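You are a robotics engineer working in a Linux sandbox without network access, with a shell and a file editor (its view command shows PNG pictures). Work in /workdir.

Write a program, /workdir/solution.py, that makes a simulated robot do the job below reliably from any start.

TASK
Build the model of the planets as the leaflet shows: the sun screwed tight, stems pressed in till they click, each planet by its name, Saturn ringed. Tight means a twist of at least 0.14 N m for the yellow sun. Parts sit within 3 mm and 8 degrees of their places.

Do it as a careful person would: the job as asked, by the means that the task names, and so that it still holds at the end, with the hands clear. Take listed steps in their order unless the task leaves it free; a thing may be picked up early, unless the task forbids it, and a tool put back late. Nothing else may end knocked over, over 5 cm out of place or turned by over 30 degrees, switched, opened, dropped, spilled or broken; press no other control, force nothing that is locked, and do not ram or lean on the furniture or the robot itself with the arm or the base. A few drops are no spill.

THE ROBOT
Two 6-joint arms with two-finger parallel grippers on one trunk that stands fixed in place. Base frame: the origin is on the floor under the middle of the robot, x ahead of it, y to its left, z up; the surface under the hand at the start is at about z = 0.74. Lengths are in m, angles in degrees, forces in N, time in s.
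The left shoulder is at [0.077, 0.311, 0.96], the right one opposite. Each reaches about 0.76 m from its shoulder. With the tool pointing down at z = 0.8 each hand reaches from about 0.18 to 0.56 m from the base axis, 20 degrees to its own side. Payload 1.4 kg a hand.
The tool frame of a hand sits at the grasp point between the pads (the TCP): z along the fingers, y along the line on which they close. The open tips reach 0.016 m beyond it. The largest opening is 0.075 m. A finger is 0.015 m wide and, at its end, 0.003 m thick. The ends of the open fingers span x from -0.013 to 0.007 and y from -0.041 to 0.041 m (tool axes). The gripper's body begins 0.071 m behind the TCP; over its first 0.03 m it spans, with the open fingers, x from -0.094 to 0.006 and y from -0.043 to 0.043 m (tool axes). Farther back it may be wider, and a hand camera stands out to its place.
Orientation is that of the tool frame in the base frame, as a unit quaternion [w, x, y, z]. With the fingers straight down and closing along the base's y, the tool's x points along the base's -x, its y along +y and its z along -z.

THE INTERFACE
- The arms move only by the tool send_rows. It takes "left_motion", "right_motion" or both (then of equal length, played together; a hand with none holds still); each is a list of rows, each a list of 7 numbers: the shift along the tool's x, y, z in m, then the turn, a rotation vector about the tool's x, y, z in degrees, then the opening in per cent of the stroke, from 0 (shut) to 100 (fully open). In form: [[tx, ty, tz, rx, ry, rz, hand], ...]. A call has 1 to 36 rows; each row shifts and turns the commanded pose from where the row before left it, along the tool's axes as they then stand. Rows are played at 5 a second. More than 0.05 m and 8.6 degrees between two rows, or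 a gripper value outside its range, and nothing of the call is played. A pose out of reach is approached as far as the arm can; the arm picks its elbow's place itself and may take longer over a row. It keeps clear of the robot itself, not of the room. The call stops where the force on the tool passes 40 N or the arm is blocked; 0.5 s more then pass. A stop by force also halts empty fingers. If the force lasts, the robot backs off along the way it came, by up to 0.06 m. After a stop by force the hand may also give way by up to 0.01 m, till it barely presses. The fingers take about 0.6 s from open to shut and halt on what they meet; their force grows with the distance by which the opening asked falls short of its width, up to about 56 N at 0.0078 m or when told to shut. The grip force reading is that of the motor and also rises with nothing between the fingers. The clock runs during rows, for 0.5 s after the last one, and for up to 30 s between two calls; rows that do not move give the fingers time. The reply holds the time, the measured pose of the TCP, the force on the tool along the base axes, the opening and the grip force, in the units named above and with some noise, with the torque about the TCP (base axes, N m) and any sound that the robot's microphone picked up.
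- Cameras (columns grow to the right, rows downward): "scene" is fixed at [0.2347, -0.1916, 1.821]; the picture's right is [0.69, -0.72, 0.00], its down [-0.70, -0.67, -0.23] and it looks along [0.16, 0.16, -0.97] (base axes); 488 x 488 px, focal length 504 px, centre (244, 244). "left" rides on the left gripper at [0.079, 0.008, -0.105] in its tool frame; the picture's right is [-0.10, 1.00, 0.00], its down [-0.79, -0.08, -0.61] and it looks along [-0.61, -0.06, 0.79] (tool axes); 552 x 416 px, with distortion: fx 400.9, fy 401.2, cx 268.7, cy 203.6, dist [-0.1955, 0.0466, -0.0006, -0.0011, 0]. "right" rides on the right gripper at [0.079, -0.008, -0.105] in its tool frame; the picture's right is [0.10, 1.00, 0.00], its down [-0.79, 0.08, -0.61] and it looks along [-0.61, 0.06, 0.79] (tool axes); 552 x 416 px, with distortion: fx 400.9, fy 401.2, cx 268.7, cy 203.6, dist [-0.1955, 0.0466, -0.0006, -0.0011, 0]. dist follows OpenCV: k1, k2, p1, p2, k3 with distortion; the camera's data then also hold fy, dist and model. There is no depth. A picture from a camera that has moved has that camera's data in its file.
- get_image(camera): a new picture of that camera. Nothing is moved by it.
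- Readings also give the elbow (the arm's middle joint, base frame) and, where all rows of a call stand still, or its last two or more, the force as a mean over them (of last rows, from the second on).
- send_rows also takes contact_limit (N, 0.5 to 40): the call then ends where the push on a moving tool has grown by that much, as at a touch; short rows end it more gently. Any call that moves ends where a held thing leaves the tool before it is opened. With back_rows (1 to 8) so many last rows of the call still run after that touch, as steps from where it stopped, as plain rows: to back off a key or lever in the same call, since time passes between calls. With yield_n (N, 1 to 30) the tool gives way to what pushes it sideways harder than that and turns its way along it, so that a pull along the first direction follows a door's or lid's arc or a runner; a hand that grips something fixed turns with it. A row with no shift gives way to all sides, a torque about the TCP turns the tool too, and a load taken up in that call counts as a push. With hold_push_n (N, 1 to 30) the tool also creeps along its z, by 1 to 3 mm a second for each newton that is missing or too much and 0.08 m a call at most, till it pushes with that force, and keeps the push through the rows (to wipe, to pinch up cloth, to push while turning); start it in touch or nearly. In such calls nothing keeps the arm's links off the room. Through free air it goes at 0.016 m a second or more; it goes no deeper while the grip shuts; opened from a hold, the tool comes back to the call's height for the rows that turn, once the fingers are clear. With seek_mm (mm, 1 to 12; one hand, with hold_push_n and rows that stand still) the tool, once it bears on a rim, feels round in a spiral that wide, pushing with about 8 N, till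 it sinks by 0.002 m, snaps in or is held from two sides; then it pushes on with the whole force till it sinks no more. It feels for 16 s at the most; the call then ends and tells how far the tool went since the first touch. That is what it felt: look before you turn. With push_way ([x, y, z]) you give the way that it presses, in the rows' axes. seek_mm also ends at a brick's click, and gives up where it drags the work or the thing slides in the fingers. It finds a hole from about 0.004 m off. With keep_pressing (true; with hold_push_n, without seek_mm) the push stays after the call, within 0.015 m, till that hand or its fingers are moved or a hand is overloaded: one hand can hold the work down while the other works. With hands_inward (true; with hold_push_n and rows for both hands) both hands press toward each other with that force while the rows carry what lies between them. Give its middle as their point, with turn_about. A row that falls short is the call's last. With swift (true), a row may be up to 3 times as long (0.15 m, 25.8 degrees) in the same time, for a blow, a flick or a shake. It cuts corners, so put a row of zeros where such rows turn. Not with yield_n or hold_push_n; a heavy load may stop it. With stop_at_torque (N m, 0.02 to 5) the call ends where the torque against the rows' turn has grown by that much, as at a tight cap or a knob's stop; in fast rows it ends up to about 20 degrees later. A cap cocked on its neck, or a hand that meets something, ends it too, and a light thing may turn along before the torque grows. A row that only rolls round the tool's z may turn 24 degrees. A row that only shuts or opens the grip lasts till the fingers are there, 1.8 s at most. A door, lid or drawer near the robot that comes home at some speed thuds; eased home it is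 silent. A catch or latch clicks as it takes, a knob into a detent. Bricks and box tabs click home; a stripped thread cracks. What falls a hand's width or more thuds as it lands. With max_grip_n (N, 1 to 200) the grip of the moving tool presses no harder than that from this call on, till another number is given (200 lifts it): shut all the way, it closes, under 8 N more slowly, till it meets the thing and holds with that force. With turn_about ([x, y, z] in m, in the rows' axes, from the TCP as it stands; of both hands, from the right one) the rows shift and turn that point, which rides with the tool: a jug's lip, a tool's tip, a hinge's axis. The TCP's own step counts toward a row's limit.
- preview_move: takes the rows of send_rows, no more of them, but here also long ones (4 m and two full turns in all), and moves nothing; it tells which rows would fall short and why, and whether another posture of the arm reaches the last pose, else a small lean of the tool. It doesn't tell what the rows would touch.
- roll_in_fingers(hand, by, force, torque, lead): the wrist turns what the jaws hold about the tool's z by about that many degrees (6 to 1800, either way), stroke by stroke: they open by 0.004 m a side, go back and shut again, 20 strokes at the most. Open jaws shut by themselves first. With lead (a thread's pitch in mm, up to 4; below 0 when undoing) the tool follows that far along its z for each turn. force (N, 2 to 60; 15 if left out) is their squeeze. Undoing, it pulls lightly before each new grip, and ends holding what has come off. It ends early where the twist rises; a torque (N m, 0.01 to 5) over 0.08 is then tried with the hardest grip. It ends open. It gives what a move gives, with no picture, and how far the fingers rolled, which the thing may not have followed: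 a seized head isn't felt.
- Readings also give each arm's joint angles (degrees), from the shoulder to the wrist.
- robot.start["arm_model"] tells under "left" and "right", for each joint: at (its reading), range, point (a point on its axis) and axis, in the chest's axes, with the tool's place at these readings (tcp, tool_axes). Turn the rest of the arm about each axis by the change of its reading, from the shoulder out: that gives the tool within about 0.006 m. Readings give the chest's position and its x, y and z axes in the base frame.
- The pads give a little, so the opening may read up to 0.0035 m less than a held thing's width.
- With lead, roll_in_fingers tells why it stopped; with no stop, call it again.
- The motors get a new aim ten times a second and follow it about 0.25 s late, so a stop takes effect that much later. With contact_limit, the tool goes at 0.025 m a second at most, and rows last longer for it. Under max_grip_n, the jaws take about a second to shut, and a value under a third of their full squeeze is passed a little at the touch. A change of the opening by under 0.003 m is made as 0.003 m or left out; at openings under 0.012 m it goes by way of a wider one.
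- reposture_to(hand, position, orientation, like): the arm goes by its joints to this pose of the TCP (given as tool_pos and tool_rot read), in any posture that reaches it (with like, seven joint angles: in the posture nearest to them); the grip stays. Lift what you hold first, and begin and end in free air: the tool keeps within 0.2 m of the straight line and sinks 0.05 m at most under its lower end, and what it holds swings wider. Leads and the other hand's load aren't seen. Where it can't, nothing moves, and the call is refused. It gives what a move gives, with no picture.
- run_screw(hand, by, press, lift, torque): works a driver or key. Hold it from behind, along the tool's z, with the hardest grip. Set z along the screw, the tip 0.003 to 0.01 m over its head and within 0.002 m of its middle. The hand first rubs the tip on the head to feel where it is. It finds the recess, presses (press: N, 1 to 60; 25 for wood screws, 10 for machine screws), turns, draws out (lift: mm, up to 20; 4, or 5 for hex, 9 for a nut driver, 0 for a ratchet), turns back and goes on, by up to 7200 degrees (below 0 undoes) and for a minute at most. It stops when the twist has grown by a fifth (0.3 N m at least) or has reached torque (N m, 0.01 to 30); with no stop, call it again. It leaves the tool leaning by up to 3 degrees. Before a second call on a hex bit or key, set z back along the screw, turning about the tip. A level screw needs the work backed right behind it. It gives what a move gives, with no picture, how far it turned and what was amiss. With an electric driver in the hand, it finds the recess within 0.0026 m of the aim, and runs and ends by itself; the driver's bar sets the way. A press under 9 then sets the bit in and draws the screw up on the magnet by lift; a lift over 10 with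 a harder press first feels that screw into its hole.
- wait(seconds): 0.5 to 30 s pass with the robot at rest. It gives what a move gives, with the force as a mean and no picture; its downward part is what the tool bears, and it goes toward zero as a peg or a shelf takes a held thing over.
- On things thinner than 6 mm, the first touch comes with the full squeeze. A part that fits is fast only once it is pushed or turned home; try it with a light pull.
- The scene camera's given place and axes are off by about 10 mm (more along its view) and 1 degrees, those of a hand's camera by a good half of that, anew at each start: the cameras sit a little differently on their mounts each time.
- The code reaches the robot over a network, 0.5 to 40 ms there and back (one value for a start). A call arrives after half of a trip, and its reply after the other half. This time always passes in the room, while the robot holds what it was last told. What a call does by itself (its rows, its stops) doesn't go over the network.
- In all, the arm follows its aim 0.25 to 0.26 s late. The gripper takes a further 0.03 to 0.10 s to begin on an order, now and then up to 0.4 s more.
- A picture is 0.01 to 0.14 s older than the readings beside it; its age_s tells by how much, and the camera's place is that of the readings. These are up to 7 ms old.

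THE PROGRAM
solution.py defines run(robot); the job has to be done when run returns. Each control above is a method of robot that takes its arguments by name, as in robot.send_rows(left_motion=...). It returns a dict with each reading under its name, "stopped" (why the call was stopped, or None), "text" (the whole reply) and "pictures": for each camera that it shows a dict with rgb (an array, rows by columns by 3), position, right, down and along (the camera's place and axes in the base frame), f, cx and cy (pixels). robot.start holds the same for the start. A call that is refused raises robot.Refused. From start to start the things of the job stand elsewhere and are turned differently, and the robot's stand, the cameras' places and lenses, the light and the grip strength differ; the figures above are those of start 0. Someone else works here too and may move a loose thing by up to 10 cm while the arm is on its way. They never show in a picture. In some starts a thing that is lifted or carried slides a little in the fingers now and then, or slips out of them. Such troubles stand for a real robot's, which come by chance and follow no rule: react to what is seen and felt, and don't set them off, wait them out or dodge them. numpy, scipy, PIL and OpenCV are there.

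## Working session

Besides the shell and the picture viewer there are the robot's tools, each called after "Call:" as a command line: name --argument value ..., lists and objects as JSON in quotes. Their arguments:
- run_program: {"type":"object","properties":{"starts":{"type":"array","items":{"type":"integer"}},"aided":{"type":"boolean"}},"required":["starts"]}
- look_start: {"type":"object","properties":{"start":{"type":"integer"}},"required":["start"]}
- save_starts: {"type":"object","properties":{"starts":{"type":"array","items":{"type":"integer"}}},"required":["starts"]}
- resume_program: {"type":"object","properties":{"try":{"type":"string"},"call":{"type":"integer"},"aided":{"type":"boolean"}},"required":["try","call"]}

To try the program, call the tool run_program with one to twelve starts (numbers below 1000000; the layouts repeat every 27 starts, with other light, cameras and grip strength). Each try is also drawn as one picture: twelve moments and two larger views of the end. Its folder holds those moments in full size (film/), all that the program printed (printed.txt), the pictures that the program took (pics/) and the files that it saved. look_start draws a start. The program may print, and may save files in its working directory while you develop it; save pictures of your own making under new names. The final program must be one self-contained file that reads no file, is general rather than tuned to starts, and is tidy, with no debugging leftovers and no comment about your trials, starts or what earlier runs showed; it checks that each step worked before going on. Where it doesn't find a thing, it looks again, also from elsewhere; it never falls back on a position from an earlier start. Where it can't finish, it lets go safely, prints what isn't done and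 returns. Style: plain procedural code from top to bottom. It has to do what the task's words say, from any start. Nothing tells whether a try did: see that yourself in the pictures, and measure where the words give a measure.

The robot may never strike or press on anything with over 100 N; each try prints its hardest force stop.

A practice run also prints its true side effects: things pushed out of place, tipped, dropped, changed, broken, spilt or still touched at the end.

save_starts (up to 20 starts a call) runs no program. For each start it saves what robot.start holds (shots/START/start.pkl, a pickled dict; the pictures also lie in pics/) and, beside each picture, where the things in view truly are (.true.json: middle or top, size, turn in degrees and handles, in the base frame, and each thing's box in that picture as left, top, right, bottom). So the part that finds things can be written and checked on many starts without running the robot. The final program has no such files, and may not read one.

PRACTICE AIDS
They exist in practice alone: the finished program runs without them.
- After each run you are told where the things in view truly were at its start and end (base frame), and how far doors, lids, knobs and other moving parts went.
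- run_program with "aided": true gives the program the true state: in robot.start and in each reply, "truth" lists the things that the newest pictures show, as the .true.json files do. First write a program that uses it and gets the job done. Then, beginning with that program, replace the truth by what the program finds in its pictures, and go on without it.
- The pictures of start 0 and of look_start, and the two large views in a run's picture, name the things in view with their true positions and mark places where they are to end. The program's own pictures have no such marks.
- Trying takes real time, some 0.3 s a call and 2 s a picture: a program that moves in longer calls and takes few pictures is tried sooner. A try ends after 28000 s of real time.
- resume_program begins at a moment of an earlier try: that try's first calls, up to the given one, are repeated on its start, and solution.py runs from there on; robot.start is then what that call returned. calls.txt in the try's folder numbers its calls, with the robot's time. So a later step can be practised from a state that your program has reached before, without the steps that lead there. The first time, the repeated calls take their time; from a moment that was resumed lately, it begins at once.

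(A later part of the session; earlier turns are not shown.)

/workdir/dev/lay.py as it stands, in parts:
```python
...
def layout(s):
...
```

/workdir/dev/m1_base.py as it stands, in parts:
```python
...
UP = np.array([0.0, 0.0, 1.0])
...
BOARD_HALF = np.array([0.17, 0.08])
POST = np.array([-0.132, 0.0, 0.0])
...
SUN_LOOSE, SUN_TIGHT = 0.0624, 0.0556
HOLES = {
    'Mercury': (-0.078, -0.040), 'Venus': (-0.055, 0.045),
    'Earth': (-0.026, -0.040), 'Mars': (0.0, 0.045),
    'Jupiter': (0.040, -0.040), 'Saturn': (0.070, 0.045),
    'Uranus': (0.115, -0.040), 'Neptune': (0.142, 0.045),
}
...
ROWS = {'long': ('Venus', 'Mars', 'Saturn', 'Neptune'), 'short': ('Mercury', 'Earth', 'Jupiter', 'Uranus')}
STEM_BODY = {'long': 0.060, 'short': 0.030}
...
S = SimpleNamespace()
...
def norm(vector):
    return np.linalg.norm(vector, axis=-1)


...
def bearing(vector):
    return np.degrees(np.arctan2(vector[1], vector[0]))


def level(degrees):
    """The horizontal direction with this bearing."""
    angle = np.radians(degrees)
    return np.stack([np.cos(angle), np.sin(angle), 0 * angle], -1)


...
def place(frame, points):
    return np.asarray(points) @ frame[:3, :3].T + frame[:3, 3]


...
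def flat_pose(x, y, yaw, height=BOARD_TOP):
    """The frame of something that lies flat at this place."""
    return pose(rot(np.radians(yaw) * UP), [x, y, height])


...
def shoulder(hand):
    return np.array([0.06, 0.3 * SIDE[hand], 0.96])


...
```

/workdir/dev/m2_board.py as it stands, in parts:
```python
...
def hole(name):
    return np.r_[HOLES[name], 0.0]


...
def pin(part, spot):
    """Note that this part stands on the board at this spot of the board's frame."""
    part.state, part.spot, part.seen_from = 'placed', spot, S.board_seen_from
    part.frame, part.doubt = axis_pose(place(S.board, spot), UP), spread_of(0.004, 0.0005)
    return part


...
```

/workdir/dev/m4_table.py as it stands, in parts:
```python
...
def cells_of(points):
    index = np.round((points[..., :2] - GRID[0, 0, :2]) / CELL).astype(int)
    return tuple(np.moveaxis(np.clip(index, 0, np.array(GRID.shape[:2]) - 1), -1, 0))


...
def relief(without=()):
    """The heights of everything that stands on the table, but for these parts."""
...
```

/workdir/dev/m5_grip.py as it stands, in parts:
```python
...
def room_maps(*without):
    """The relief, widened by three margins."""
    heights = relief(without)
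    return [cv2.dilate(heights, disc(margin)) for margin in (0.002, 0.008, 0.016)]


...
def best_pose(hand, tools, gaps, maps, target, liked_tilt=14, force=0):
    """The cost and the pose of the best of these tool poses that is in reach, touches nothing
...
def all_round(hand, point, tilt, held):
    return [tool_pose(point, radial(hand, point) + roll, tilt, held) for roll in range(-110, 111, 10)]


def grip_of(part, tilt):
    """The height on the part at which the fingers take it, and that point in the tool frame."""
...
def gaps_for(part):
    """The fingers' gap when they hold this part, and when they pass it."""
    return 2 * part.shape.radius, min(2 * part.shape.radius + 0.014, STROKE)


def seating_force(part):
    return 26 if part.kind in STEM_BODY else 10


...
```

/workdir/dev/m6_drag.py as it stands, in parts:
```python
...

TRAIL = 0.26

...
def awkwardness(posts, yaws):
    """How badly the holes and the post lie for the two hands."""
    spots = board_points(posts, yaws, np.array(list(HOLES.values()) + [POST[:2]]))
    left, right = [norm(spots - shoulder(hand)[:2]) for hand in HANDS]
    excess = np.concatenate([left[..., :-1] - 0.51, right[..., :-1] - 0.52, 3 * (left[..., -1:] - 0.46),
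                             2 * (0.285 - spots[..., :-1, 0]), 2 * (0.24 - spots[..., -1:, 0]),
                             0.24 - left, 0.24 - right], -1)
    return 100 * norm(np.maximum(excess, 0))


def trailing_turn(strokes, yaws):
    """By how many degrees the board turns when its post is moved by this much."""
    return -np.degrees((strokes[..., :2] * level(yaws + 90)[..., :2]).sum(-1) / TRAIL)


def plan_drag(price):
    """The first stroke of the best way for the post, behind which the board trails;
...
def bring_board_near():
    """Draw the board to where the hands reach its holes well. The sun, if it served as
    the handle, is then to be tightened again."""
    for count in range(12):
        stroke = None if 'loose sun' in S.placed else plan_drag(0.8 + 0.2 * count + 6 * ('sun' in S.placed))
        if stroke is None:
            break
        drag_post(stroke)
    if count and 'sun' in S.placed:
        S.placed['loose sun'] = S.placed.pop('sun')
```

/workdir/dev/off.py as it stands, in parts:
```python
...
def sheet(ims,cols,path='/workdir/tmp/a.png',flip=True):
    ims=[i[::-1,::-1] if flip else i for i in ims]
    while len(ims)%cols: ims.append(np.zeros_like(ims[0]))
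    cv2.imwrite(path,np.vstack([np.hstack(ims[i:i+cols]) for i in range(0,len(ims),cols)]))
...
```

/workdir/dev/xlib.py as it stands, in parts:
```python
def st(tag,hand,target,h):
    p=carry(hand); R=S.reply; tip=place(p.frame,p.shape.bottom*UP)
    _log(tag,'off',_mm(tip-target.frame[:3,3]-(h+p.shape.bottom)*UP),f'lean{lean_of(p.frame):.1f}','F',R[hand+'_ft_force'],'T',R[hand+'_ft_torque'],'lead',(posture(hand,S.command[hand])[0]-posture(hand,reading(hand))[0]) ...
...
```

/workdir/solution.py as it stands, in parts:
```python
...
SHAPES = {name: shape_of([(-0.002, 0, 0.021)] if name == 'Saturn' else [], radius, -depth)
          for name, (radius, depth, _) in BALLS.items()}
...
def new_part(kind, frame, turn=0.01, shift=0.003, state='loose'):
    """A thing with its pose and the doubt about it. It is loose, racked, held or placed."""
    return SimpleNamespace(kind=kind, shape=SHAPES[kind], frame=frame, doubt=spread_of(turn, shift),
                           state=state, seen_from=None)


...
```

```bash
cd /workdir/dev; cat harness.py xlib.py xlog.py xfull.py xlie.py x18.py lg.sh v.py ov.py hv.py ins.py off.py lay.py
```

```text
import pickle as _pk, time as _tm
np.set_printoptions(precision=4, suppress=True, linewidth=200)
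_look = look
_N = [0]
def look(hand):
    import sys
    v = _look(hand); _N[0] += 1; v.n = _N[0]
    f = sys._getframe(1); who = []
    while f and len(who) < 3 and f.f_code.co_name != 'run': who.append(f.f_code.co_name); f = f.f_back
    v.who = '<'.join(who)
    d = {k: x for k, x in vars(v).items() if k not in ('rgb', 'bright', 'blue', 'root', 'grain', 'tints')}
    d['rgb8'] = _RAW[0]; d['board'] = S.board; d['t'] = S.reply['t']; d['truth'] = _RAW[1]; d['call'] = _CALLS[0]
    d['extra'] = {k: getattr(S, k) for k in ('parts', 'held', 'placed', 'tray', 'cast', 'errors', 'mount') if hasattr(S, k)}
    _pk.dump(d, open(f'v{v.n:03d}.pkl', 'wb'))
    return v
_RAW = [None, None]; _CALLS = [0]
class _Rob:
    def __init__(s, r): s.r = r; s.start = r.start; s.Refused = r.Refused
    def __getattr__(s, k):
        f = getattr(s.r, k)
        def g(**a):
            o = f(**a); _CALLS[0] += 1
            if k == 'get_image': _RAW[0] = o['pictures'][a['camera']]['rgb']
            _RAW[1] = o.get('truth', _RAW[1])
            return o
        return g
def checkpoint(name):
    d = {k: x for k, x in vars(S).items() if k not in ('robot',)}
    d['views'] = []; d['sightings'] = []; d['fingertips'] = {}; d['reply'] = {k: x for k, x in S.reply.items() if k != 'pictures'}; d['heard'] = ''
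    _pk.dump((d, _CALLS[0], _N[0]), open(f'ck_{name}.pkl', 'wb')); print('checkpoint', name, 'call', _CALLS[0], 't', S.reply['t'])
def restore(robot, path):
    d, c, n = _pk.load(open(path, 'rb')); vars(S).update(d); S.robot = robot; _CALLS[0] = c; _N[0] = n

def _mm(v): return str((np.asarray(v) * 1e3).round(1)).replace('  ', ' ')
def _log(*a): print(f"[{S.reply['t']:.0f} c{_CALLS[0]}]", *a)
_track = track
def track(view, part):
    import sys
    f0 = part.frame; r = _track(view, part)
    if sys._getframe(1).f_code.co_name not in ('spot', 'racked_stem', 'hole_is_empty', '<listcomp>'):
        d = view.tool[:3, :3].T @ (part.frame[:3, 3] - f0[:3, 3])
        _log(f"v{view.n} {part.kind}/{part.state} {'ok' if r else 'FAIL'} q{part.quality:.2f} s{part.in_sight:.2f} at{_mm(part.frame[:3, 3])} d{_mm(d)} lean{lean_of(part.frame):.1f} intool{_mm(place(inverse(view.tool), part.frame[:3, 3]))}")
    return r
_send = send
def send(hand, rows, **o):
    r = _send(hand, rows, **o)
    if not r or set(o) - {'contact_limit'} or 'ound' in S.reply['text'][-300:]:
        R = S.reply; t = R['text']
        _log(hand[0], {k: v for k, v in o.items() if k != 'push_way'}, 'stop:', R['stopped'], 'F', R[hand + '_ft_force'], 'gap', R[hand + '_finger_gap'], 'tool', _mm(tool_now(hand)[:3, 3]), f"tilt{tilt_of(tool_now(hand)):.1f}", 'cmd-read', _mm(S.command[hand][:3, 3] - reading(hand)[:3, 3]), [k + ':' + str(v) for k, v in R.items() if k not in ('text', 'pictures', 't', 'stopped', 'truth') and not k.startswith(('left', 'right', 'chest'))])
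    return r
_travel = travel
def travel(hand, tool, *a):
    import sys
    _travel(hand, tool, *a)
    if sys._getframe(1).f_code.co_name not in ('views_of', 'park'): _log('travel', hand[0], _mm(tool[:3, 3]), f"head{heading_of(tool):.0f} tilt{tilt_of(tool):.0f} room{joint_room(hand, reading(hand)):.0f}")
def inventory():
    _log('board', _mm(S.board[:3, 3]), round(bearing(S.board[:3, 0]), 1), 'parts', ' '.join(f"{p.kind}{(middle_of(p) * 1e3).round().astype(int)}" for p in S.parts))
_watch = watch
def watch(hand):
    p = carry(hand); f0 = p.frame; Q = []
    global refit
    _r = refit
    def refit(v, q, d):
        f = _r(v, q, d); Q.append(f"{q.quality:.2f}{'' if f else '!'}"); return f
    try: v = _watch(hand)
    finally: refit = _r
    _log(f"v{v.n} {p.kind}/held q{'/'.join(Q)} s{p.in_sight:.2f} d{_mm(v.tool[:3, :3].T @ (p.frame[:3, 3] - f0[:3, 3]))} lean{lean_of(p.frame):.1f} intool{_mm(place(inverse(v.tool), p.frame[:3, 3]))} gap{gap_now(hand)}")
    return v
def st(tag,hand,target,h):
    p=carry(hand); R=S.reply; tip=place(p.frame,p.shape.bottom*UP)
    _log(tag,'off',_mm(tip-target.frame[:3,3]-(h+p.shape.bottom)*UP),f'lean{lean_of(p.frame):.1f}','F',R[hand+'_ft_force'],'T',R[hand+'_ft_torque'],'lead',(posture(hand,S.command[hand])[0]-posture(hand,reading(hand))[0]).round(1),R['stopped'] or '',[l for l in R['text'].split('\n') if not l.startswith(('left','right','chest','t:'))])
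_see_racks=see_racks
def see_racks(v,h):
    f0=h.frame; r=_see_racks(v,h); _log(f"v{v.n} racks",r,_mm(h.frame[:3,3]),'d',_mm(h.frame[:3,3]-f0[:3,3])); return r
_drag_post=drag_post
def drag_post(k):
    p=place(S.board,POST); y=bearing(S.board[:3,0]); m=list(trailing(k))[-1]; _drag_post(k)
    _log('DRAG',_mm(k[:2]),'got',_mm((place(S.board,POST)-p)[:2]),'turn plan',round(bearing(m[:3,0]),1),'got',round(wrap(bearing(S.board[:3,0])-y),1),'awk',round(float(awkwardness(place(S.board,POST)[:2],np.array(bearing(S.board[:3,0])))),1))
_nudge=nudge
def nudge(h,shift,*a,**o):
    r=_nudge(h,shift,*a,**o)
    if S.held[h] is not None and hasattr(S,'tgt'): _log('  nudge',_mm(shift),'off',_mm(-miss_of(h,*S.tgt)),'F',S.reply[h+'_ft_force'])
    return r
_insert=insert
def insert(hand,target,rim,depth):
    S.tgt=target,rim; t0=S.reply['t']; _insert(hand,target,rim,depth); _log('IN',S.held[hand].kind,round(S.reply['t']-t0))
_push=push
def push(h,b,f,sway=0):
    r=_push(h,b,f,sway); st(f'push{f}/{sway}',h,S.tgt[0],S.tgt[1]-S.held[h].shape.bottom); return r
_has_sunk=has_sunk
def has_sunk(h,t,r,d,o):
    x=_has_sunk(h,t,r,d,o); _log('sunk?',x,_mm(-miss_of(h,t,r)),'est',_mm(middle_of(carry(h))),'true',_true(carry(h))); return x
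def _true(p):
    c=[t for t in (_RAW[1] or []) if isinstance(t,dict) and 'centre' in t]
    t=min(c,key=lambda t:norm(np.array(t['centre'])-middle_of(p)),default=None)
    return t and (t['name'],t['centre'],t['tilt'])
_persist=persist
def persist(step,*a):
    def traced(*a):
        try: return step(*a)
        except ValueError:
            import traceback; _log('FAILED valueerror',traceback.format_exc()); raise
    t0=S.reply['t']; r=_persist(step if step is take_stock else traced,*a); n=step.__name__+''.join('_'+x for x in a[:1])
    _log('DONE' if r else 'GAVE UP',n,round(S.reply['t']-t0),'s, wall',round(_tm.time()-_T0)); checkpoint(n); return r
_T0=_tm.time()
_take_stock=take_stock
def take_stock():
    _take_stock(); inventory()
_turn_sun=turn_sun
def turn_sun(hand,sun,*a):
    r=_turn_sun(hand,sun,*a); _log('turn',a[:3],round(r[0]),np.round(r[1],2),'h',round(sun.spot[2]*1e3,1),'yaw',round(bearing(S.board[:3,0]),1)); return r
_seat_part=seat_part
def seat_part(h,t,r,d,p):
    S.tgt=t,r
    try: _seat_part(h,t,r,d,p)
    finally: _log('SEAT',S.held[h].kind,_mm(-miss_of(h,t,r)),_true(carry(h)))
_shows=shows
def shows(v,p):
    r=_shows(v,p); _log('shows',p.kind,v.n,r); return r
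_Failed=Failed
class Failed(_Failed):
    def __init__(s,m):
        import traceback
        super().__init__(m); _log('FAILED',m,'<'.join(f.name for f in traceback.extract_stack()[-2:-7:-1]))
_run=run
def run(robot): _run(_Rob(robot))
def go_on(robot,path,fix=None):
    global begin,persist
    def begin(r):
        restore(r,path); S.fingertips={h:None for h in HANDS}
        if fix: fix()
    p=persist
    def persist(step,*a):
        if step.__name__ not in ('take_stock','bring_board_near'): return p(step,*a)
        return True
    _run(_Rob(robot))
_take=take
def take(hand,part,tool,gaps,force):
    _take(hand,part,tool,gaps,force); _log('TOOK',part.kind,hand,f'tilt{tilt_of(tool):.0f} room{joint_room(hand,tool):.0f}')
def run(robot):
    begin(_Rob(robot)); persist(take_stock); persist(bring_board_near)
    def up():
        st=[p for p in S.parts if p.kind=='short' and p.state=='loose'] or [search('short') for _ in range(still_needed('short'))]
        for p in st: S.wanted=p; stand_up(p)
    persist(up); persist(leave_table)
_lying_grips=lying_grips
def lying_grips(hand,stem):
    g=_lying_grips(hand,stem); _log('grips',_mm(middle_of(stem)),round(bearing(stem.frame[:3,2])),round(lean_of(stem.frame)),[(_mm(place(inverse(t),middle_of(stem))),round(heading_of(t)),round(tilt_of(t)),w) for t,w in g[:4]]); return g
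def run(robot): go_on(robot,'/workdir/runs/038_start3/ck_set_stem_Jupiter.pkl')
#!/bin/bash
# lg.sh run t0 t1 [width]: log lines between two sim times
awk -v a=$2 -v b=$3 '{ if (match($0,/^\[[0-9]+/)) t=substr($0,2,RLENGTH-1)+0; if (t>=a && t<=b) print }' /workdir/runs/$1/printed.txt | grep -v -E 'nudge|^checkpoint' | sed -e "s/{'max_grip_n': \([0-9]*\)} stop: None/grip\1/" -e 's/ \[\]$//' -e "s/\['hardest press.*//" -e 's/ lead \[.*//' | cut -c1-${4:-170}
exec(open('/workdir/dev/off.py').read())
ims=[]
for a in sys.argv[3:]:
    r,n=a.split(':')
    S.errors={h:np.zeros(21) for h in HANDS}; S.mount={h:np.eye(4) for h in HANDS}
    v=load(r,int(n),False)
    ims.append(canvas(v,float(sys.argv[2])))
sheet(ims,int(sys.argv[1]))
# ov.py cols zoom run:n ... : views with the believed parts drawn in (as pickled with the view)
exec(open('/workdir/dev/off.py').read())
cols,z=int(sys.argv[1]),float(sys.argv[2]); ims=[]
for a in sys.argv[3:]:
    if ':' in a: run,a=a.split(':')
    d=pickle.load(open(f'/workdir/runs/{run}/v{int(a):03d}.pkl','rb')); vars(S).update(d['extra']); S.board=d['board']
    v=load(run,int(a),False); im=canvas(v,z)
    for p in getattr(S,'parts',[]):
        if p.state=='held': continue
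        eye=place(inverse(p.frame),v.camera[:3,3])
        if place(inverse(v.camera),p.frame[:3,3])[2]>0.03: dots(im,v,place(p.frame,contours(p.shape,eye,16)[0]),z=z)
    pts=place(S.board,board_lines(np.zeros(3))[0][::3]); dots(im,v,pts[place(inverse(v.camera),pts)[:,2]>0.05],(0,255,0),z=z)
    im=im[::-1,::-1].copy(); cv2.putText(im,f"{run[4:]} {a} {d['hand'][0]} {d['who'][:30]}",(3,14),0,0.45,(0,0,255),1); ims.append(im)
sheet(ims,cols,flip=False)
# hv.py cols zoom half run:n ... : crops round the held part, raw and with the believed outline (before that view's fit)
exec(open('/workdir/dev/off.py').read())
cols,z,half=int(sys.argv[1]),float(sys.argv[2]),int(sys.argv[3]); ims=[]
for a in sys.argv[4:]:
    if ':' in a: run,a=a.split(':')
    d=pickle.load(open(f'/workdir/runs/{run}/v{int(a):03d}.pkl','rb')); vars(S).update(d['extra']); S.board=d['board']
    v=load(run,int(a),False); p=S.held[v.hand]; f=v.tool@inverse(p.carrier)@p.frame
    c=project(v,place(f,(p.shape.top+p.shape.bottom)/2*UP)); x,y=int(np.clip(c[0],half,552-half)),int(np.clip(c[1],half,416-half))
    for k in (0,1):
        im=canvas(v,z)
        if k: dots(im,v,place(f,contours(p.shape,place(inverse(f),v.camera[:3,3]),16)[0]),z=z)
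        im=im[int((y-half)*z):int((y+half)*z),int((x-half)*z):int((x+half)*z)][::-1,::-1].copy(); cv2.putText(im,f"{run[4:]} {a}",(3,14),0,0.45,(0,0,255),1); ims.append(im)
sheet(ims,cols,flip=False)
import sys,re
for run in sys.argv[1:]:
    seq=[]
    for l in open(f'/workdir/runs/{run}/printed.txt'):
        m=re.search(r'push([\d.]+)/([\d.]+) off \[(.*?)\]',l)
        if m:
            o=[float(x) for x in m[3].split()]; seq.append(f"{m[1]}{'s' if m[2]!='0' else ''}:{o[2]:.1f}"+(f"({(o[0]**2+o[1]**2)**.5:.0f})" if o[0]**2+o[1]**2>4 else ''))
        if 'sunk? True' in l: seq.append('|')
        if 'DONE' in l or 'FAILED' in l:
            if seq: print(run[4:],l.split('] ')[1][:26].strip(),' '.join(seq[:9]+['..']*(len(seq)>12)+seq[9:][-3:]))
            seq=[]
# offline helper: exec all modules, load views
import glob,pickle,json,os,sys,time
for f in sorted(glob.glob('/workdir/dev/m[1-9]*.py')): exec(compile(open(f).read(),f,'exec'))
np.set_printoptions(precision=4,suppress=True,linewidth=200)
class _Fake:
    def get_image(s,camera): return {'pictures':{camera:s.p}}
def load_ck(run,name='cal'):
    d,c,n=pickle.load(open(f'/workdir/runs/{run}/ck_{name}.pkl','rb')); vars(S).update(d)
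def load(run,n,reaim=True):
    d=pickle.load(open(f'/workdir/runs/{run}/v{n:03d}.pkl','rb'))
    S.robot=_Fake(); S.robot.p=dict(rgb=d['rgb8'],f=d['focal'][0],fy=d['focal'][1],cx=d['centre'][0]+.5,cy=d['centre'][1]+.5,dist=d['dist'])
    h=d['hand']; old=getattr(S,'reply',None)
    v=rotvec(d['read'][:3,:3]) if np.trace(d['read'][:3,:3])>-0.99 else cv2.Rodrigues(d['read'][:3,:3])[0].ravel(); a=norm(v)
    S.reply={h+'_tool_rot':[np.cos(a/2),*(np.sin(a/2)*v/a)],h+'_tool_pos':d['read'][:3,3],h+'_finger_gap':d['gap']}
    view=look(h); view.read=d['read']
    if reaim: aim(view)
    else: view.tool,view.camera=d['tool'],d['camera']
    view.d=d; view.n=n
    return view
def count(run): return len(glob.glob(f'/workdir/runs/{run}/v*.pkl'))
def canvas(view,z=2): return cv2.resize(view.d['rgb8'][...,::-1].copy(),None,fx=z,fy=z,interpolation=cv2.INTER_CUBIC)
def dots(im,view,pts,col=(0,0,255),z=2,r=1):
    for p in project(view,np.asarray(pts).reshape(-1,3)): cv2.circle(im,tuple(int(v) for v in ((p+.5)*z-.5)*16),r*12,col,-1,cv2.LINE_AA,4)
def sheet(ims,cols,path='/workdir/tmp/a.png',flip=True):
    ims=[i[::-1,::-1] if flip else i for i in ims]
    while len(ims)%cols: ims.append(np.zeros_like(ims[0]))
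    cv2.imwrite(path,np.vstack([np.hstack(ims[i:i+cols]) for i in range(0,len(ims),cols)]))
def truth(start):
    th={}
    for f in glob.glob(f'/workdir/shots/{start%27}/pics/*.true.json'):
        for t in json.load(open(f))['things']: th[(t['name'],tuple(t['centre']))]=t
    return list(th.values())
RUNS=['009_start3','009_start14','010_start5','010_start16','010_start20','010_start26','010_start13']

def load_old(run):
    "checkpoints made with the older gauge: lift by 4 mm; returns all views"
    load_ck(run)
    for h in HANDS: S.errors[h][8]+=0.004
    S.board=flattened(S.board); S.cast={}; S.parts=[]; S.tray=None
    S.bare,S.low=np.zeros(GRID.shape[:2],bool),np.zeros(GRID.shape[:2],bool)
    vs=[load(run,n) for n in range(1,count(run)+1)]
    for h in HANDS: learn_cast(h,[v for v in vs if v.hand==h][1:9])
    return vs
def showmap(H):
    im=cv2.applyColorMap(np.uint8(np.clip((H-0.738)/0.06,0,1)**.6*255),cv2.COLORMAP_TURBO); return im[::-1,::-1].copy()
exec(open('/workdir/dev/off.py').read())
load_ck('040_start60','take_stock'); S.board_seen_from=None
def box(f,half): return beyond(f,np.array(half))<0
def layout(s):
    T=truth(s); st=[t for t in T if 'stem' in t['name']]; N=lambda n:[np.array(t['centre']) for t in T if n in t['name']][0]
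    L=sorted([np.array(t['centre']) for t in st if 'long' in t['name']],key=lambda c:c[0]); yaw=bearing(L[-1]-L[0])
    o=N('ring')-rot(np.radians(yaw)*UP)@np.r_[RING_SEAT,0]; S.tray=flat_pose(*o[:2],yaw,RACK_TOP)
    b=[t for t in T if 'board' in t['name']][0]; S.board=flat_pose(*b['centre'][:2],b['yaw'])
    P=np.array([t['centre'] for t in T if t['name'].endswith(' planet')]); c=(P.max(0)+P.min(0))/2
    S.bare=~(box(S.tray,TRAY_HALF+.002)|box(flat_pose(*c[:2],0),[.147,.083])|(GRID[...,0]>0.70)); S.low=np.ones_like(S.bare)
    S.parts=[new_part('short',axis_pose(np.array(t['centre'])-.015*level(t['yaw']-90),level(t['yaw']-90))) for t in st if t['tilt']>45]
    return T
```

```bash
cd /workdir; cp -r dev tmp/dev_bak6; ls /tmp/*.py; cat /tmp/t3.py; ls runs | tail -20; df -h . | tail -1; grep -h DRAG runs/042*/printed.txt | head -40
```

```text
/tmp/lay.py
/tmp/t.py
/tmp/t1.py
/tmp/t10.py
/tmp/t11.py
/tmp/t12.py
/tmp/t2.py
/tmp/t3.py
/tmp/t4.py
/tmp/t5.py
/tmp/t6.py
/tmp/t6a.py
/tmp/t7.py
/tmp/t8.py
/tmp/t9.py
/tmp/v.py
/tmp/x.py
exec(open('/workdir/dev/off.py').read())
load_ck('040_start60','take_stock'); S.board_seen_from=None
ims=[]
def box(f,half): return beyond(f,np.array(half))<0
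for s in range(27):
    T=truth(s); st=[t for t in T if 'stem' in t['name']]; N=lambda n:[np.array(t['centre']) for t in T if n in t['name']][0]
    L=sorted([np.array(t['centre']) for t in st if 'long' in t['name']],key=lambda c:c[0]); yaw=bearing(L[-1]-L[0])
    o=N('ring')-rot(np.radians(yaw)*UP)@np.r_[RING_SEAT,0]; S.tray=flat_pose(*o[:2],yaw,RACK_TOP)
    b=[t for t in T if 'board' in t['name']][0]; S.board=flat_pose(*b['centre'][:2],b['yaw'])
    P=np.array([t['centre'] for t in T if t['name'].endswith(' planet')]); c=(P.max(0)+P.min(0))/2
    S.bare=~(box(S.tray,TRAY_HALF+.002)|box(flat_pose(*c[:2],0),[.147,.083])|(GRID[...,0]>0.70)); S.low=np.ones_like(S.bare)
    S.parts=[new_part('short',axis_pose(np.array(t['centre'])-.015*level(t['yaw']-90),level(t['yaw']-90))) for t in st if t['tilt']>45]
    H=relief(); im=cv2.applyColorMap(np.uint8(np.clip((H-0.738)/0.06,0,1)**.6*255),cv2.COLORMAP_TURBO)
    aw=lambda b: awkwardness(place(b,POST)[:2],np.array(bearing(b[:3,0]))); a0=aw(S.board); n=0; t0=time.time(); rng=np.random.default_rng(s)
    for k in range(12):
        k=plan_drag(.8+.2*k)
        if k is None: break
        n+=1; post=place(S.board,POST); y=bearing(S.board[:3,0]); k=k*rng.uniform(.85,1.05); g=rng.uniform(.8,1.15)
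        for _ in range(6): y+=g*trailing_turn(k/6,y); post=post+k/6
        S.board=flat_pose(*(post-POST[0]*level(y))[:2],y)
        cv2.circle(im,tuple(int(v) for v in cells_of(post)[::-1]),3,(255,255,255),-1)
    h=np.array([place(S.board,hole(x)) for x in HOLES])
    print(s,round(a0),'->',round(aw(S.board),1),'strokes',n,'yaw',round(bearing(S.board[:3,0])),'minx',h[:,0].min().round(3),'L',norm((h-shoulder('left'))[:,:2]).max().round(3),'R',norm((h-shoulder('right'))[:,:2]).max().round(3),'post',place(S.board,POST)[:2].round(3),'t',round((time.time()-t0)/(n+1),1))
    c=np.array(cells_of(place(S.board,np.array([[1,1,0],[1,-1,0],[-1,-1,0],[-1,1,0]])*np.r_[BOARD_HALF,0]))).T[:,::-1]
    cv2.polylines(im,[np.int32(c)],True,(255,255,255),2); im=cv2.resize(im[::-1,::-1][40:,60:-100],None,fx=.55,fy=.55,interpolation=cv2.INTER_AREA); cv2.putText(im,str(s),(3,14),0,0.5,(255,255,255),1); ims.append(im)
sheet(ims,5,flip=False)
031_start3
032_start3
033_start3
034_start3
035_start3
036_start3
037_start3
038_start3
039_start3
040_start41
040_start47
040_start59
040_start60
041_start0
042_start101
042_start107
042_start86
042_start89
042_start95
042_start97
/dev/vda        252G  8.1G   74G  10% /
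[172 c100] DRAG [-34.4 -83.1] got [-31.1 -82.9] turn plan 17.2 got 15.9 awk 15.6
[193 c119] DRAG [-17.2 -41.6] got [-22.9 -34.9] turn plan 7.5 got 9.4 awk 10.9
[216 c139] DRAG [ -0. -90.] got [ -7.2 -83.1] turn plan 16.7 got 15.9 awk 3.7
[198 c107] DRAG [-63.6 -63.6] got [-59.6 -63.5] turn plan -19.6 got -15.9 awk 24.1
[223 c126] DRAG [-83.1 -34.4] got [-85.9 -38.1] turn plan -19.2 got -17.5 awk 17.1
[248 c145] DRAG [-31.8 -31.8] got [-25.3 -26.7] turn plan -9.2 got -4.6 awk 14.9
[188 c101] DRAG [-90.  0.] got [-89.1  4.2] turn plan 19.0 got 15.4 awk 21.9
[210 c119] DRAG [-90.  0.] got [-92.9  3.1] turn plan 19.7 got 16.8 awk 14.7
[229 c135] DRAG [-83.1 -34.4] got [-83.8 -33.5] turn plan 19.6 got 16.5 awk 6.2
[174 c95] DRAG [-34.4 -83.1] got [-38.4 -76.2] turn plan 19.5 got 16.8 awk 15.2
[193 c109] DRAG [-34.4 -83.1] got [-32. -81.6] turn plan 17.8 got 16.6 awk 8.3
[212 c123] DRAG [ -0. -90.] got [ -7.7 -86.2] turn plan 18.5 got 16.9 awk 4.0
[190 c105] DRAG [-17.2 -41.6] got [-22.1 -43.1] turn plan 9.5 got 6.4 awk 25.3
[211 c123] DRAG [-83.1 34.4] got [-83.  40.6] turn plan -5.8 got -17.9 awk 9.2
[188 c103] DRAG [-34.4 -83.1] got [-29.2 -81.4] turn plan -19.7 got -16.2 awk 41.3
[216 c125] DRAG [-83.1 -34.4] got [-81.8 -35.9] turn plan -17.1 got -13.3 awk 24.4
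[246 c148] DRAG [-83.1 -34.4] got [-83.6 -35.3] turn plan -19.0 got -14.9 awk 16.9
[468 c263] DRAG [-83.1 -34.4] got [-80.3 -36.7] turn plan -19.7 got -16.3 awk 20.9
[494 c282] DRAG [-63.6 -63.6] got [-63.2 -58.8] turn plan -15.8 got -16.3 awk 27.3
[521 c302] DRAG [ 0. 90.] got [-2.3 90.2] turn plan -0.3 got -4.5 awk 21.6
[549 c324] DRAG [34.4 83.1] got [33.2 79.7] turn plan 6.9 got 2.6 awk 20.4
[574 c340] DRAG [ 63.6 -63.6] got [ 53.5 -58.8] turn plan 13.1 got 4.0 awk 10.7
[597 c359] DRAG [-31.8 -31.8] got [-32.3 -28.6] turn plan -6.8 got -7.9 awk 7.0
```

```bash
cd /workdir/dev; python3 - <<'E'
import re
p='m6_drag.py'; s=open(p).read()
s=s.replace("TRAIL = 0.26","TRAIL = 0.31").replace("plan_drag(0.8 + 0.2 * count + 6 * ('sun' in S.placed))","plan_drag(0.7 + 0.3 * max(count - 7, 0) + 6 * ('sun' in S.placed))").replace("for count in range(12):","for count in range(15):")
open(p,'w').write(s)
E
cat > /tmp/t3.py <<'E'
exec(open('/workdir/dev/lay.py').read())
for s in range(int(sys.argv[1]),27,2):
    layout(s); S.placed={'post':pin(new_part('post',np.eye(4)),POST)}
    aw=lambda b: awkwardness(place(b,POST)[:2],np.array(bearing(b[:3,0]))); a0=aw(S.board); n=0; t0=time.time(); rng=np.random.default_rng(s)
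    for k in range(15):
        k=plan_drag(0.7+0.3*max(k-7,0))
        if k is None: break
        n+=1; post=place(S.board,POST); y=bearing(S.board[:3,0]); k=k*rng.uniform(.9,1.03)+np.r_[rng.normal(0,.003,2),0]; g=rng.uniform(.85,1.15)
        for _ in range(6): y+=g*trailing_turn(k/6,y); post=post+k/6
        y+=rng.normal(0,2.5)
        S.board=flat_pose(*(post-POST[0]*level(y))[:2],y)
    h=np.array([place(S.board,hole(x)) for x in HOLES])
    S.parts=[pin(new_part('sun',np.eye(4)),POST+SUN_TIGHT*UP)]
    def cost(hand,kind,spot,without=()):
        p=new_part(kind,np.eye(4)); maps=room_maps(*without); seat=place(S.board,spot); r=[]
        for tilt in range(0,46,5):
            height,held=grip_of(p,tilt)
            r.append((best_pose(hand,all_round(hand,seat+height*UP,tilt,held),gaps_for(p),maps,seat,force=seating_force(p))[0],tilt))
        S.parts.append(pin(p,spot)); c,t=min(r); return f'{c:.0f}/{t}',p
    out=[]; st={}
    for kind,names in ROWS.items():
        for nm in names: c,st[nm]=cost('left',kind,hole(nm)); out.append(c)
    out.append('|')
    for kind,names in ROWS.items():
        for nm in names:
            c,q=cost('right',nm,hole(nm)+(STEM_BODY[kind]-SHAPES[nm].bottom)*UP,[st[nm]]); out.append(c); st[nm]=q
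        if kind=='long': out.append('ring'+cost('left','ring',st['Saturn'].spot+.002*UP,[st['Saturn']])[0])
    print(s,round(a0),'->',round(aw(S.board),1),'n',n,'yaw',round(bearing(S.board[:3,0])),'minx',h[:,0].min().round(2),'L',norm((h-shoulder('left'))[:,:2]).max().round(2),'R',norm((h-shoulder('right'))[:,:2]).max().round(2),' '.join(out),flush=True)
E
(python3 /tmp/t3.py 0 > /tmp/o0.txt 2>&1 &  python3 /tmp/t3.py 1 > /tmp/o1.txt 2>&1; wait); sort -n /tmp/o0.txt /tmp/o1.txt
```

```text
0 35 -> 8.4 n 2 yaw -152 minx 0.26 L 0.46 R 0.58 0/15 0/15 0/15 0/15 4/25 0/15 0/15 5/10 | 2/20 0/15 0/15 0/15 ring0/15 5/25 0/15 0/15 0/15
1 61 -> 9.6 n 5 yaw 93 minx 0.28 L 0.47 R 0.53 0/15 0/15 0/15 0/15 2/15 0/15 0/15 0/15 | 0/15 0/15 0/15 0/15 ring0/15 0/15 0/15 0/15 2/20
2 34 -> 6.2 n 4 yaw 24 minx 0.3 L 0.52 R 0.58 0/15 0/15 0/15 0/15 2/10 0/15 0/15 0/15 | 0/15 0/15 0/15 6/30 ring0/15 2/10 0/15 0/15 2/15
3 27 -> 4.2 n 4 yaw -30 minx 0.28 L 0.53 R 0.55 0/15 2/10 0/15 2/15 7/0 0/15 0/15 0/15 | 0/15 0/15 2/20 4/25 ring0/15 3/15 0/15 0/15 0/15
4 26 -> 2.7 n 4 yaw -61 minx 0.27 L 0.51 R 0.54 0/15 0/15 0/15 0/15 5/10 2/10 0/15 0/15 | 2/20 0/15 0/15 0/15 ring0/15 0/15 0/15 0/15 0/15
5 37 -> 5.5 n 4 yaw -53 minx 0.27 L 0.5 R 0.56 0/15 0/15 0/15 0/15 3/10 2/10 0/15 0/15 | 4/25 2/20 2/20 1/15 ring0/15 2/15 0/15 0/15 0/15
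6 29 -> 4.5 n 4 yaw -40 minx 0.29 L 0.53 R 0.55 0/15 2/10 0/15 2/15 4/5 0/15 0/15 0/15 | 2/20 2/20 2/20 4/25 ring0/15 3/15 0/15 0/15 0/15
7 21 -> 2.5 n 3 yaw -53 minx 0.28 L 0.53 R 0.54 0/15 0/15 0/15 2/15 3/10 0/15 0/15 0/15 | 2/20 1/15 0/15 0/15 ring0/15 2/15 0/15 0/15 0/15
8 24 -> 6.1 n 2 yaw 5 minx 0.3 L 0.54 R 0.57 0/15 0/15 0/15 0/15 2/15 0/15 0/15 2/20 | 0/15 0/15 1/15 6/30 ring0/15 0/15 0/15 0/15 0/15
9 37 -> 5.6 n 2 yaw -143 minx 0.27 L 0.47 R 0.56 0/15 0/15 0/15 0/15 6/25 0/15 0/15 3/10 | 2/20 0/15 0/15 0/15 ring0/15 4/25 0/15 0/15 0/15
10 41 -> 11.1 n 7 yaw 34 minx 0.29 L 0.47 R 0.62 0/15 0/15 0/15 0/15 3/10 0/15 0/15 0/15 | 0/15 0/15 4/25 11/35 ring0/15 0/15 0/15 0/15 4/25
11 43 -> 8.4 n 2 yaw -150 minx 0.26 L 0.48 R 0.54 0/15 0/15 0/15 0/15 6/25 0/15 0/15 3/10 | 0/15 0/15 0/15 0/15 ring0/15 2/20 0/15 0/15 0/15
12 35 -> 15.1 n 3 yaw -169 minx 0.26 L 0.45 R 0.62 0/15 0/15 0/15 0/15 4/25 0/15 0/15 0/15 | 4/25 0/15 0/15 0/15 ring0/15 19/45 11/30 2/15 0/15
13 39 -> 6.5 n 3 yaw -1 minx 0.29 L 0.56 R 0.56 0/15 0/15 0/15 2/15 5/10 0/15 0/15 3/20 | 0/15 0/15 0/15 4/25 ring0/15 0/15 0/15 0/15 0/15
14 34 -> 9.2 n 3 yaw 9 minx 0.29 L 0.5 R 0.61 0/15 0/15 0/15 0/15 3/10 0/15 0/15 0/15 | 0/15 0/15 4/25 8/35 ring0/15 0/15 0/15 0/15 2/20
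15 31 -> 8.8 n 4 yaw -148 minx 0.27 L 0.46 R 0.59 0/15 0/15 0/15 0/15 4/25 0/15 0/15 3/10 | 4/25 0/15 0/15 0/15 ring0/15 10/30 2/20 0/15 0/15
16 45 -> 20.0 n 2 yaw 152 minx 0.24 L 0.46 R 0.58 0/15 0/15 0/15 0/15 6/15 0/15 0/15 0/15 | 0/15 0/15 0/15 0/15 ring0/15 7/25 4/25 4/20 2/20
17 36 -> 6.5 n 3 yaw -146 minx 0.27 L 0.46 R 0.57 0/15 0/15 0/15 0/15 6/25 0/15 0/15 3/10 | 2/20 0/15 0/15 0/15 ring0/15 4/25 0/15 0/15 0/15
18 31 -> 5.6 n 5 yaw -27 minx 0.29 L 0.54 R 0.56 0/15 2/10 0/15 2/20 7/0 0/15 0/15 0/15 | 0/15 0/15 2/20 4/25 ring0/15 2/15 0/15 0/15 0/15
19 46 -> 14.9 n 2 yaw -167 minx 0.26 L 0.44 R 0.62 0/15 0/15 0/15 0/15 4/25 0/15 0/15 0/15 | 4/25 0/15 0/15 0/15 ring0/15 19/45 11/30 2/20 0/15
20 26 -> 4.1 n 4 yaw 30 minx 0.3 L 0.54 R 0.54 0/15 0/15 0/15 0/15 3/10 0/15 0/15 2/20 | 0/15 0/15 0/15 2/20 ring0/15 0/15 0/15 0/15 0/15
21 41 -> 15.5 n 8 yaw -175 minx 0.24 L 0.44 R 0.6 0/15 0/15 0/15 2/10 4/25 0/15 0/15 0/15 | 2/20 0/15 0/15 0/15 ring0/15 9/30 7/25 0/15 0/15
22 44 -> 5.9 n 5 yaw 70 minx 0.26 L 0.45 R 0.55 0/15 0/15 0/15 0/15 2/15 0/15 0/15 0/15 | 0/15 0/15 0/15 4/25 ring0/15 2/10 0/15 0/15 2/20
23 45 -> 7.2 n 3 yaw -148 minx 0.26 L 0.46 R 0.57 0/15 0/15 0/15 0/15 4/25 0/15 0/15 3/15 | 2/20 0/15 0/15 0/15 ring0/15 4/25 0/15 0/15 0/15
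24 22 -> 3.7 n 4 yaw -50 minx 0.29 L 0.53 R 0.54 0/15 0/15 0/15 2/20 3/10 0/15 0/15 0/15 | 3/20 2/20 2/20 2/20 ring0/15 2/15 0/15 0/15 0/15
25 46 -> 14.8 n 2 yaw -169 minx 0.26 L 0.45 R 0.61 0/15 0/15 0/15 0/15 4/25 0/15 0/15 2/10 | 2/20 0/15 0/15 0/15 ring0/15 16/40 9/25 0/15 0/15
26 38 -> 20.4 n 4 yaw 127 minx 0.23 L 0.41 R 0.63 0/15 0/15 0/15 4/5 2/15 0/15 0/15 0/15 | 0/15 0/15 2/20 11/25 ring0/15 9/20 4/25 8/30 inf/0
```

```bash
cd /workdir/dev; cat > /tmp/t4.py <<'E'
exec(open('/workdir/dev/lay.py').read())
ims=[]
for s in map(int,sys.argv[1:]):
    layout(s); S.placed={'post':pin(new_part('post',np.eye(4)),POST)}
    H=relief(); im=cv2.applyColorMap(np.uint8(np.clip((H-0.738)/0.06,0,1)**.6*255),cv2.COLORMAP_TURBO)
    aw=lambda b: awkwardness(place(b,POST)[:2],np.array(bearing(b[:3,0]))); a0=aw(S.board); n=0; t0=time.time(); rng=np.random.default_rng(s); A=[]
    for k in range(15):
        k=plan_drag(0.7+0.3*max(k-7,0))
        if k is None: break
        n+=1; post=place(S.board,POST); y=bearing(S.board[:3,0]); k=k*rng.uniform(.9,1.03)+np.r_[rng.normal(0,.003,2),0]; g=rng.uniform(.85,1.15)
        for _ in range(6): y+=g*trailing_turn(k/6,y); post=post+k/6
        y+=rng.normal(0,2.5)
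        S.board=flat_pose(*(post-POST[0]*level(y))[:2],y); A.append(round(float(aw(S.board))))
        cv2.circle(im,tuple(int(v) for v in cells_of(post)[::-1]),3,(255,255,255),-1)
    print(s,round(a0),A)
    c=np.array(cells_of(place(S.board,np.array([[1,1,0],[1,-1,0],[-1,-1,0],[-1,1,0]])*np.r_[BOARD_HALF,0]))).T[:,::-1]
    cv2.polylines(im,[np.int32(c)],True,(255,255,255),2); im=cv2.resize(im[::-1,::-1][40:,60:-100],None,fx=.7,fy=.7,interpolation=cv2.INTER_AREA); cv2.putText(im,str(s),(3,14),0,0.5,(255,255,255),1); ims.append(im)
sheet(ims,3,flip=False)
E
python3 /tmp/t4.py 12 16 19 21 25 26
```

```text
12 35 [39, 37, 15]
16 45 [41, 20]
19 46 [38, 15]
21 41 [57, 42, 28, 38, 52, 40, 23, 16]
25 46 [36, 15]
26 38 [34, 24, 20, 20]
```

View /workdir/tmp/a.png

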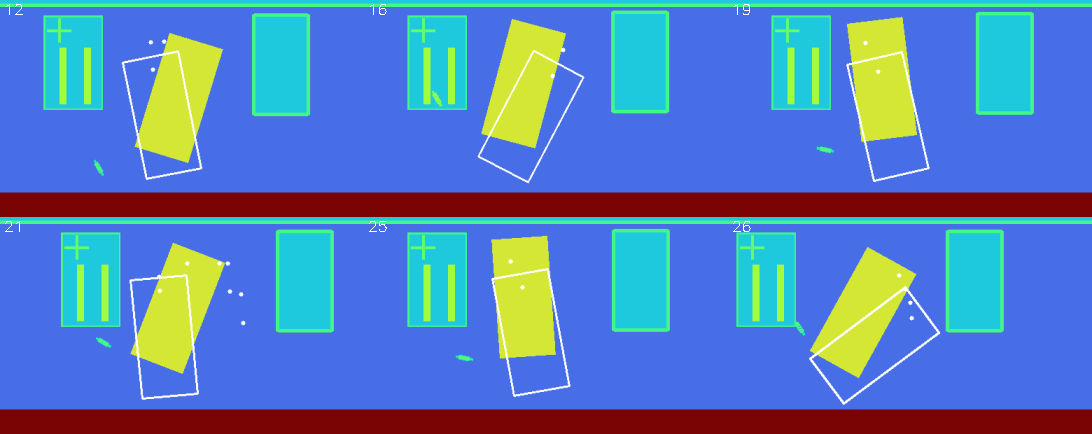

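```bash
cd /workdir/dev; python3 - <<'E'
p='m6_drag.py'; s=open(p).read()
old=s[s.index("    excess = np.concatenate("):s.index("    return 100 * norm")]
new='''    excess = np.concatenate([left[..., :-1] - 0.51, right[..., :-1] - 0.52, 2 * (right[..., :-1] - 0.59),
                             3 * (left[..., -1:] - 0.53), 3 * (np.minimum(left, right)[..., -1:] - 0.455),
                             2 * (0.285 - spots[..., :-1, 0]), 2 * (0.24 - spots[..., -1:, 0]),
                             0.24 - left, 0.24 - right], -1)
'''
s=s.replace(old,new)
open(p,'w').write(s)
E
sed -i "s/,' '.join(out),flush/,'post',[norm((place(S.board,POST)-shoulder(x))[:2]).round(2) for x in HANDS],' '.join(o for o in out if o[:2] not in ('0\/','1\/','2\/','3\/','4\/')),flush/" /tmp/t3.py
(python3 /tmp/t3.py 0 > /tmp/o0.txt 2>&1 &  python3 /tmp/t3.py 1 > /tmp/o1.txt 2>&1; wait); sort -n /tmp/o0.txt /tmp/o1.txt | sed 's/np.float64//g'
```

```text
0 38 -> 8.7 n 2 yaw -152 minx 0.26 L 0.46 R 0.58 post [(0.46), (0.61)] 5/10 | ring0/15 5/25
1 46 -> 8.1 n 3 yaw 116 minx 0.25 L 0.51 R 0.51 post [(0.55), (0.4)] | ring0/15
2 49 -> 6.5 n 8 yaw 17 minx 0.3 L 0.52 R 0.58 post [(0.37), (0.33)] | 6/30 ring0/15
3 32 -> 4.2 n 4 yaw -30 minx 0.28 L 0.53 R 0.55 post [(0.26), (0.46)] 7/0 | ring0/15
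4 31 -> 2.8 n 4 yaw -61 minx 0.28 L 0.51 R 0.54 post [(0.25), (0.54)] 5/10 | ring0/15
5 50 -> 5.5 n 4 yaw -53 minx 0.27 L 0.5 R 0.56 post [(0.23), (0.55)] | ring0/15
6 30 -> 4.5 n 4 yaw -40 minx 0.29 L 0.53 R 0.55 post [(0.25), (0.51)] | ring0/15
7 23 -> 2.5 n 3 yaw -53 minx 0.28 L 0.53 R 0.54 post [(0.26), (0.52)] | ring0/15
8 29 -> 6.1 n 2 yaw 5 minx 0.3 L 0.54 R 0.57 post [(0.36), (0.34)] | 6/30 ring0/15
9 44 -> 6.2 n 2 yaw -141 minx 0.26 L 0.46 R 0.56 post [(0.45), (0.61)] 6/25 | ring0/15
10 66 -> 10.7 n 5 yaw 40 minx 0.29 L 0.46 R 0.61 post [(0.39), (0.33)] | 8/35 ring0/15
11 48 -> 11.1 n 6 yaw -153 minx 0.25 L 0.48 R 0.54 post [(0.48), (0.57)] 5/15 | ring0/15
12 39 -> 14.9 n 5 yaw -167 minx 0.25 L 0.44 R 0.6 post [(0.47), (0.62)] | ring0/15 15/30 7/25
13 27 -> 6.5 n 3 yaw -1 minx 0.29 L 0.56 R 0.56 post [(0.36), (0.34)] 5/10 | ring0/15
14 48 -> 9.3 n 3 yaw 9 minx 0.29 L 0.51 R 0.6 post [(0.33), (0.37)] | 8/35 ring0/15
15 35 -> 9.3 n 4 yaw -148 minx 0.27 L 0.46 R 0.59 post [(0.47), (0.63)] | ring0/15 10/30
16 53 -> 13.3 n 4 yaw 136 minx 0.24 L 0.48 R 0.53 post [(0.53), (0.49)] 5/15 | ring0/15
17 40 -> 6.8 n 3 yaw -146 minx 0.27 L 0.46 R 0.57 post [(0.46), (0.61)] 6/25 | ring0/15
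18 34 -> 5.6 n 5 yaw -27 minx 0.29 L 0.54 R 0.56 post [(0.28), (0.44)] 7/0 | ring0/15
19 57 -> 15.6 n 2 yaw -170 minx 0.24 L 0.44 R 0.61 post [(0.47), (0.62)] | ring0/15 16/40 7/25
20 35 -> 2.7 n 3 yaw 37 minx 0.3 L 0.53 R 0.54 post [(0.48), (0.26)] 5/10 | ring0/15
21 47 -> 13.4 n 7 yaw 136 minx 0.24 L 0.51 R 0.49 post [(0.56), (0.47)] 6/15 | ring0/15
22 66 -> 5.5 n 5 yaw 70 minx 0.26 L 0.46 R 0.54 post [(0.46), (0.29)] | ring0/15
23 51 -> 7.8 n 3 yaw -149 minx 0.26 L 0.46 R 0.57 post [(0.47), (0.61)] | ring0/15
24 25 -> 3.7 n 4 yaw -50 minx 0.29 L 0.53 R 0.54 post [(0.26), (0.53)] | ring0/15
25 55 -> 16.1 n 2 yaw -169 minx 0.26 L 0.45 R 0.61 post [(0.49), (0.63)] | ring0/15 16/40 9/25
26 50 -> 15.8 n 5 yaw 114 minx 0.23 L 0.42 R 0.6 post [(0.45), (0.44)] | ring0/15 13/30
```

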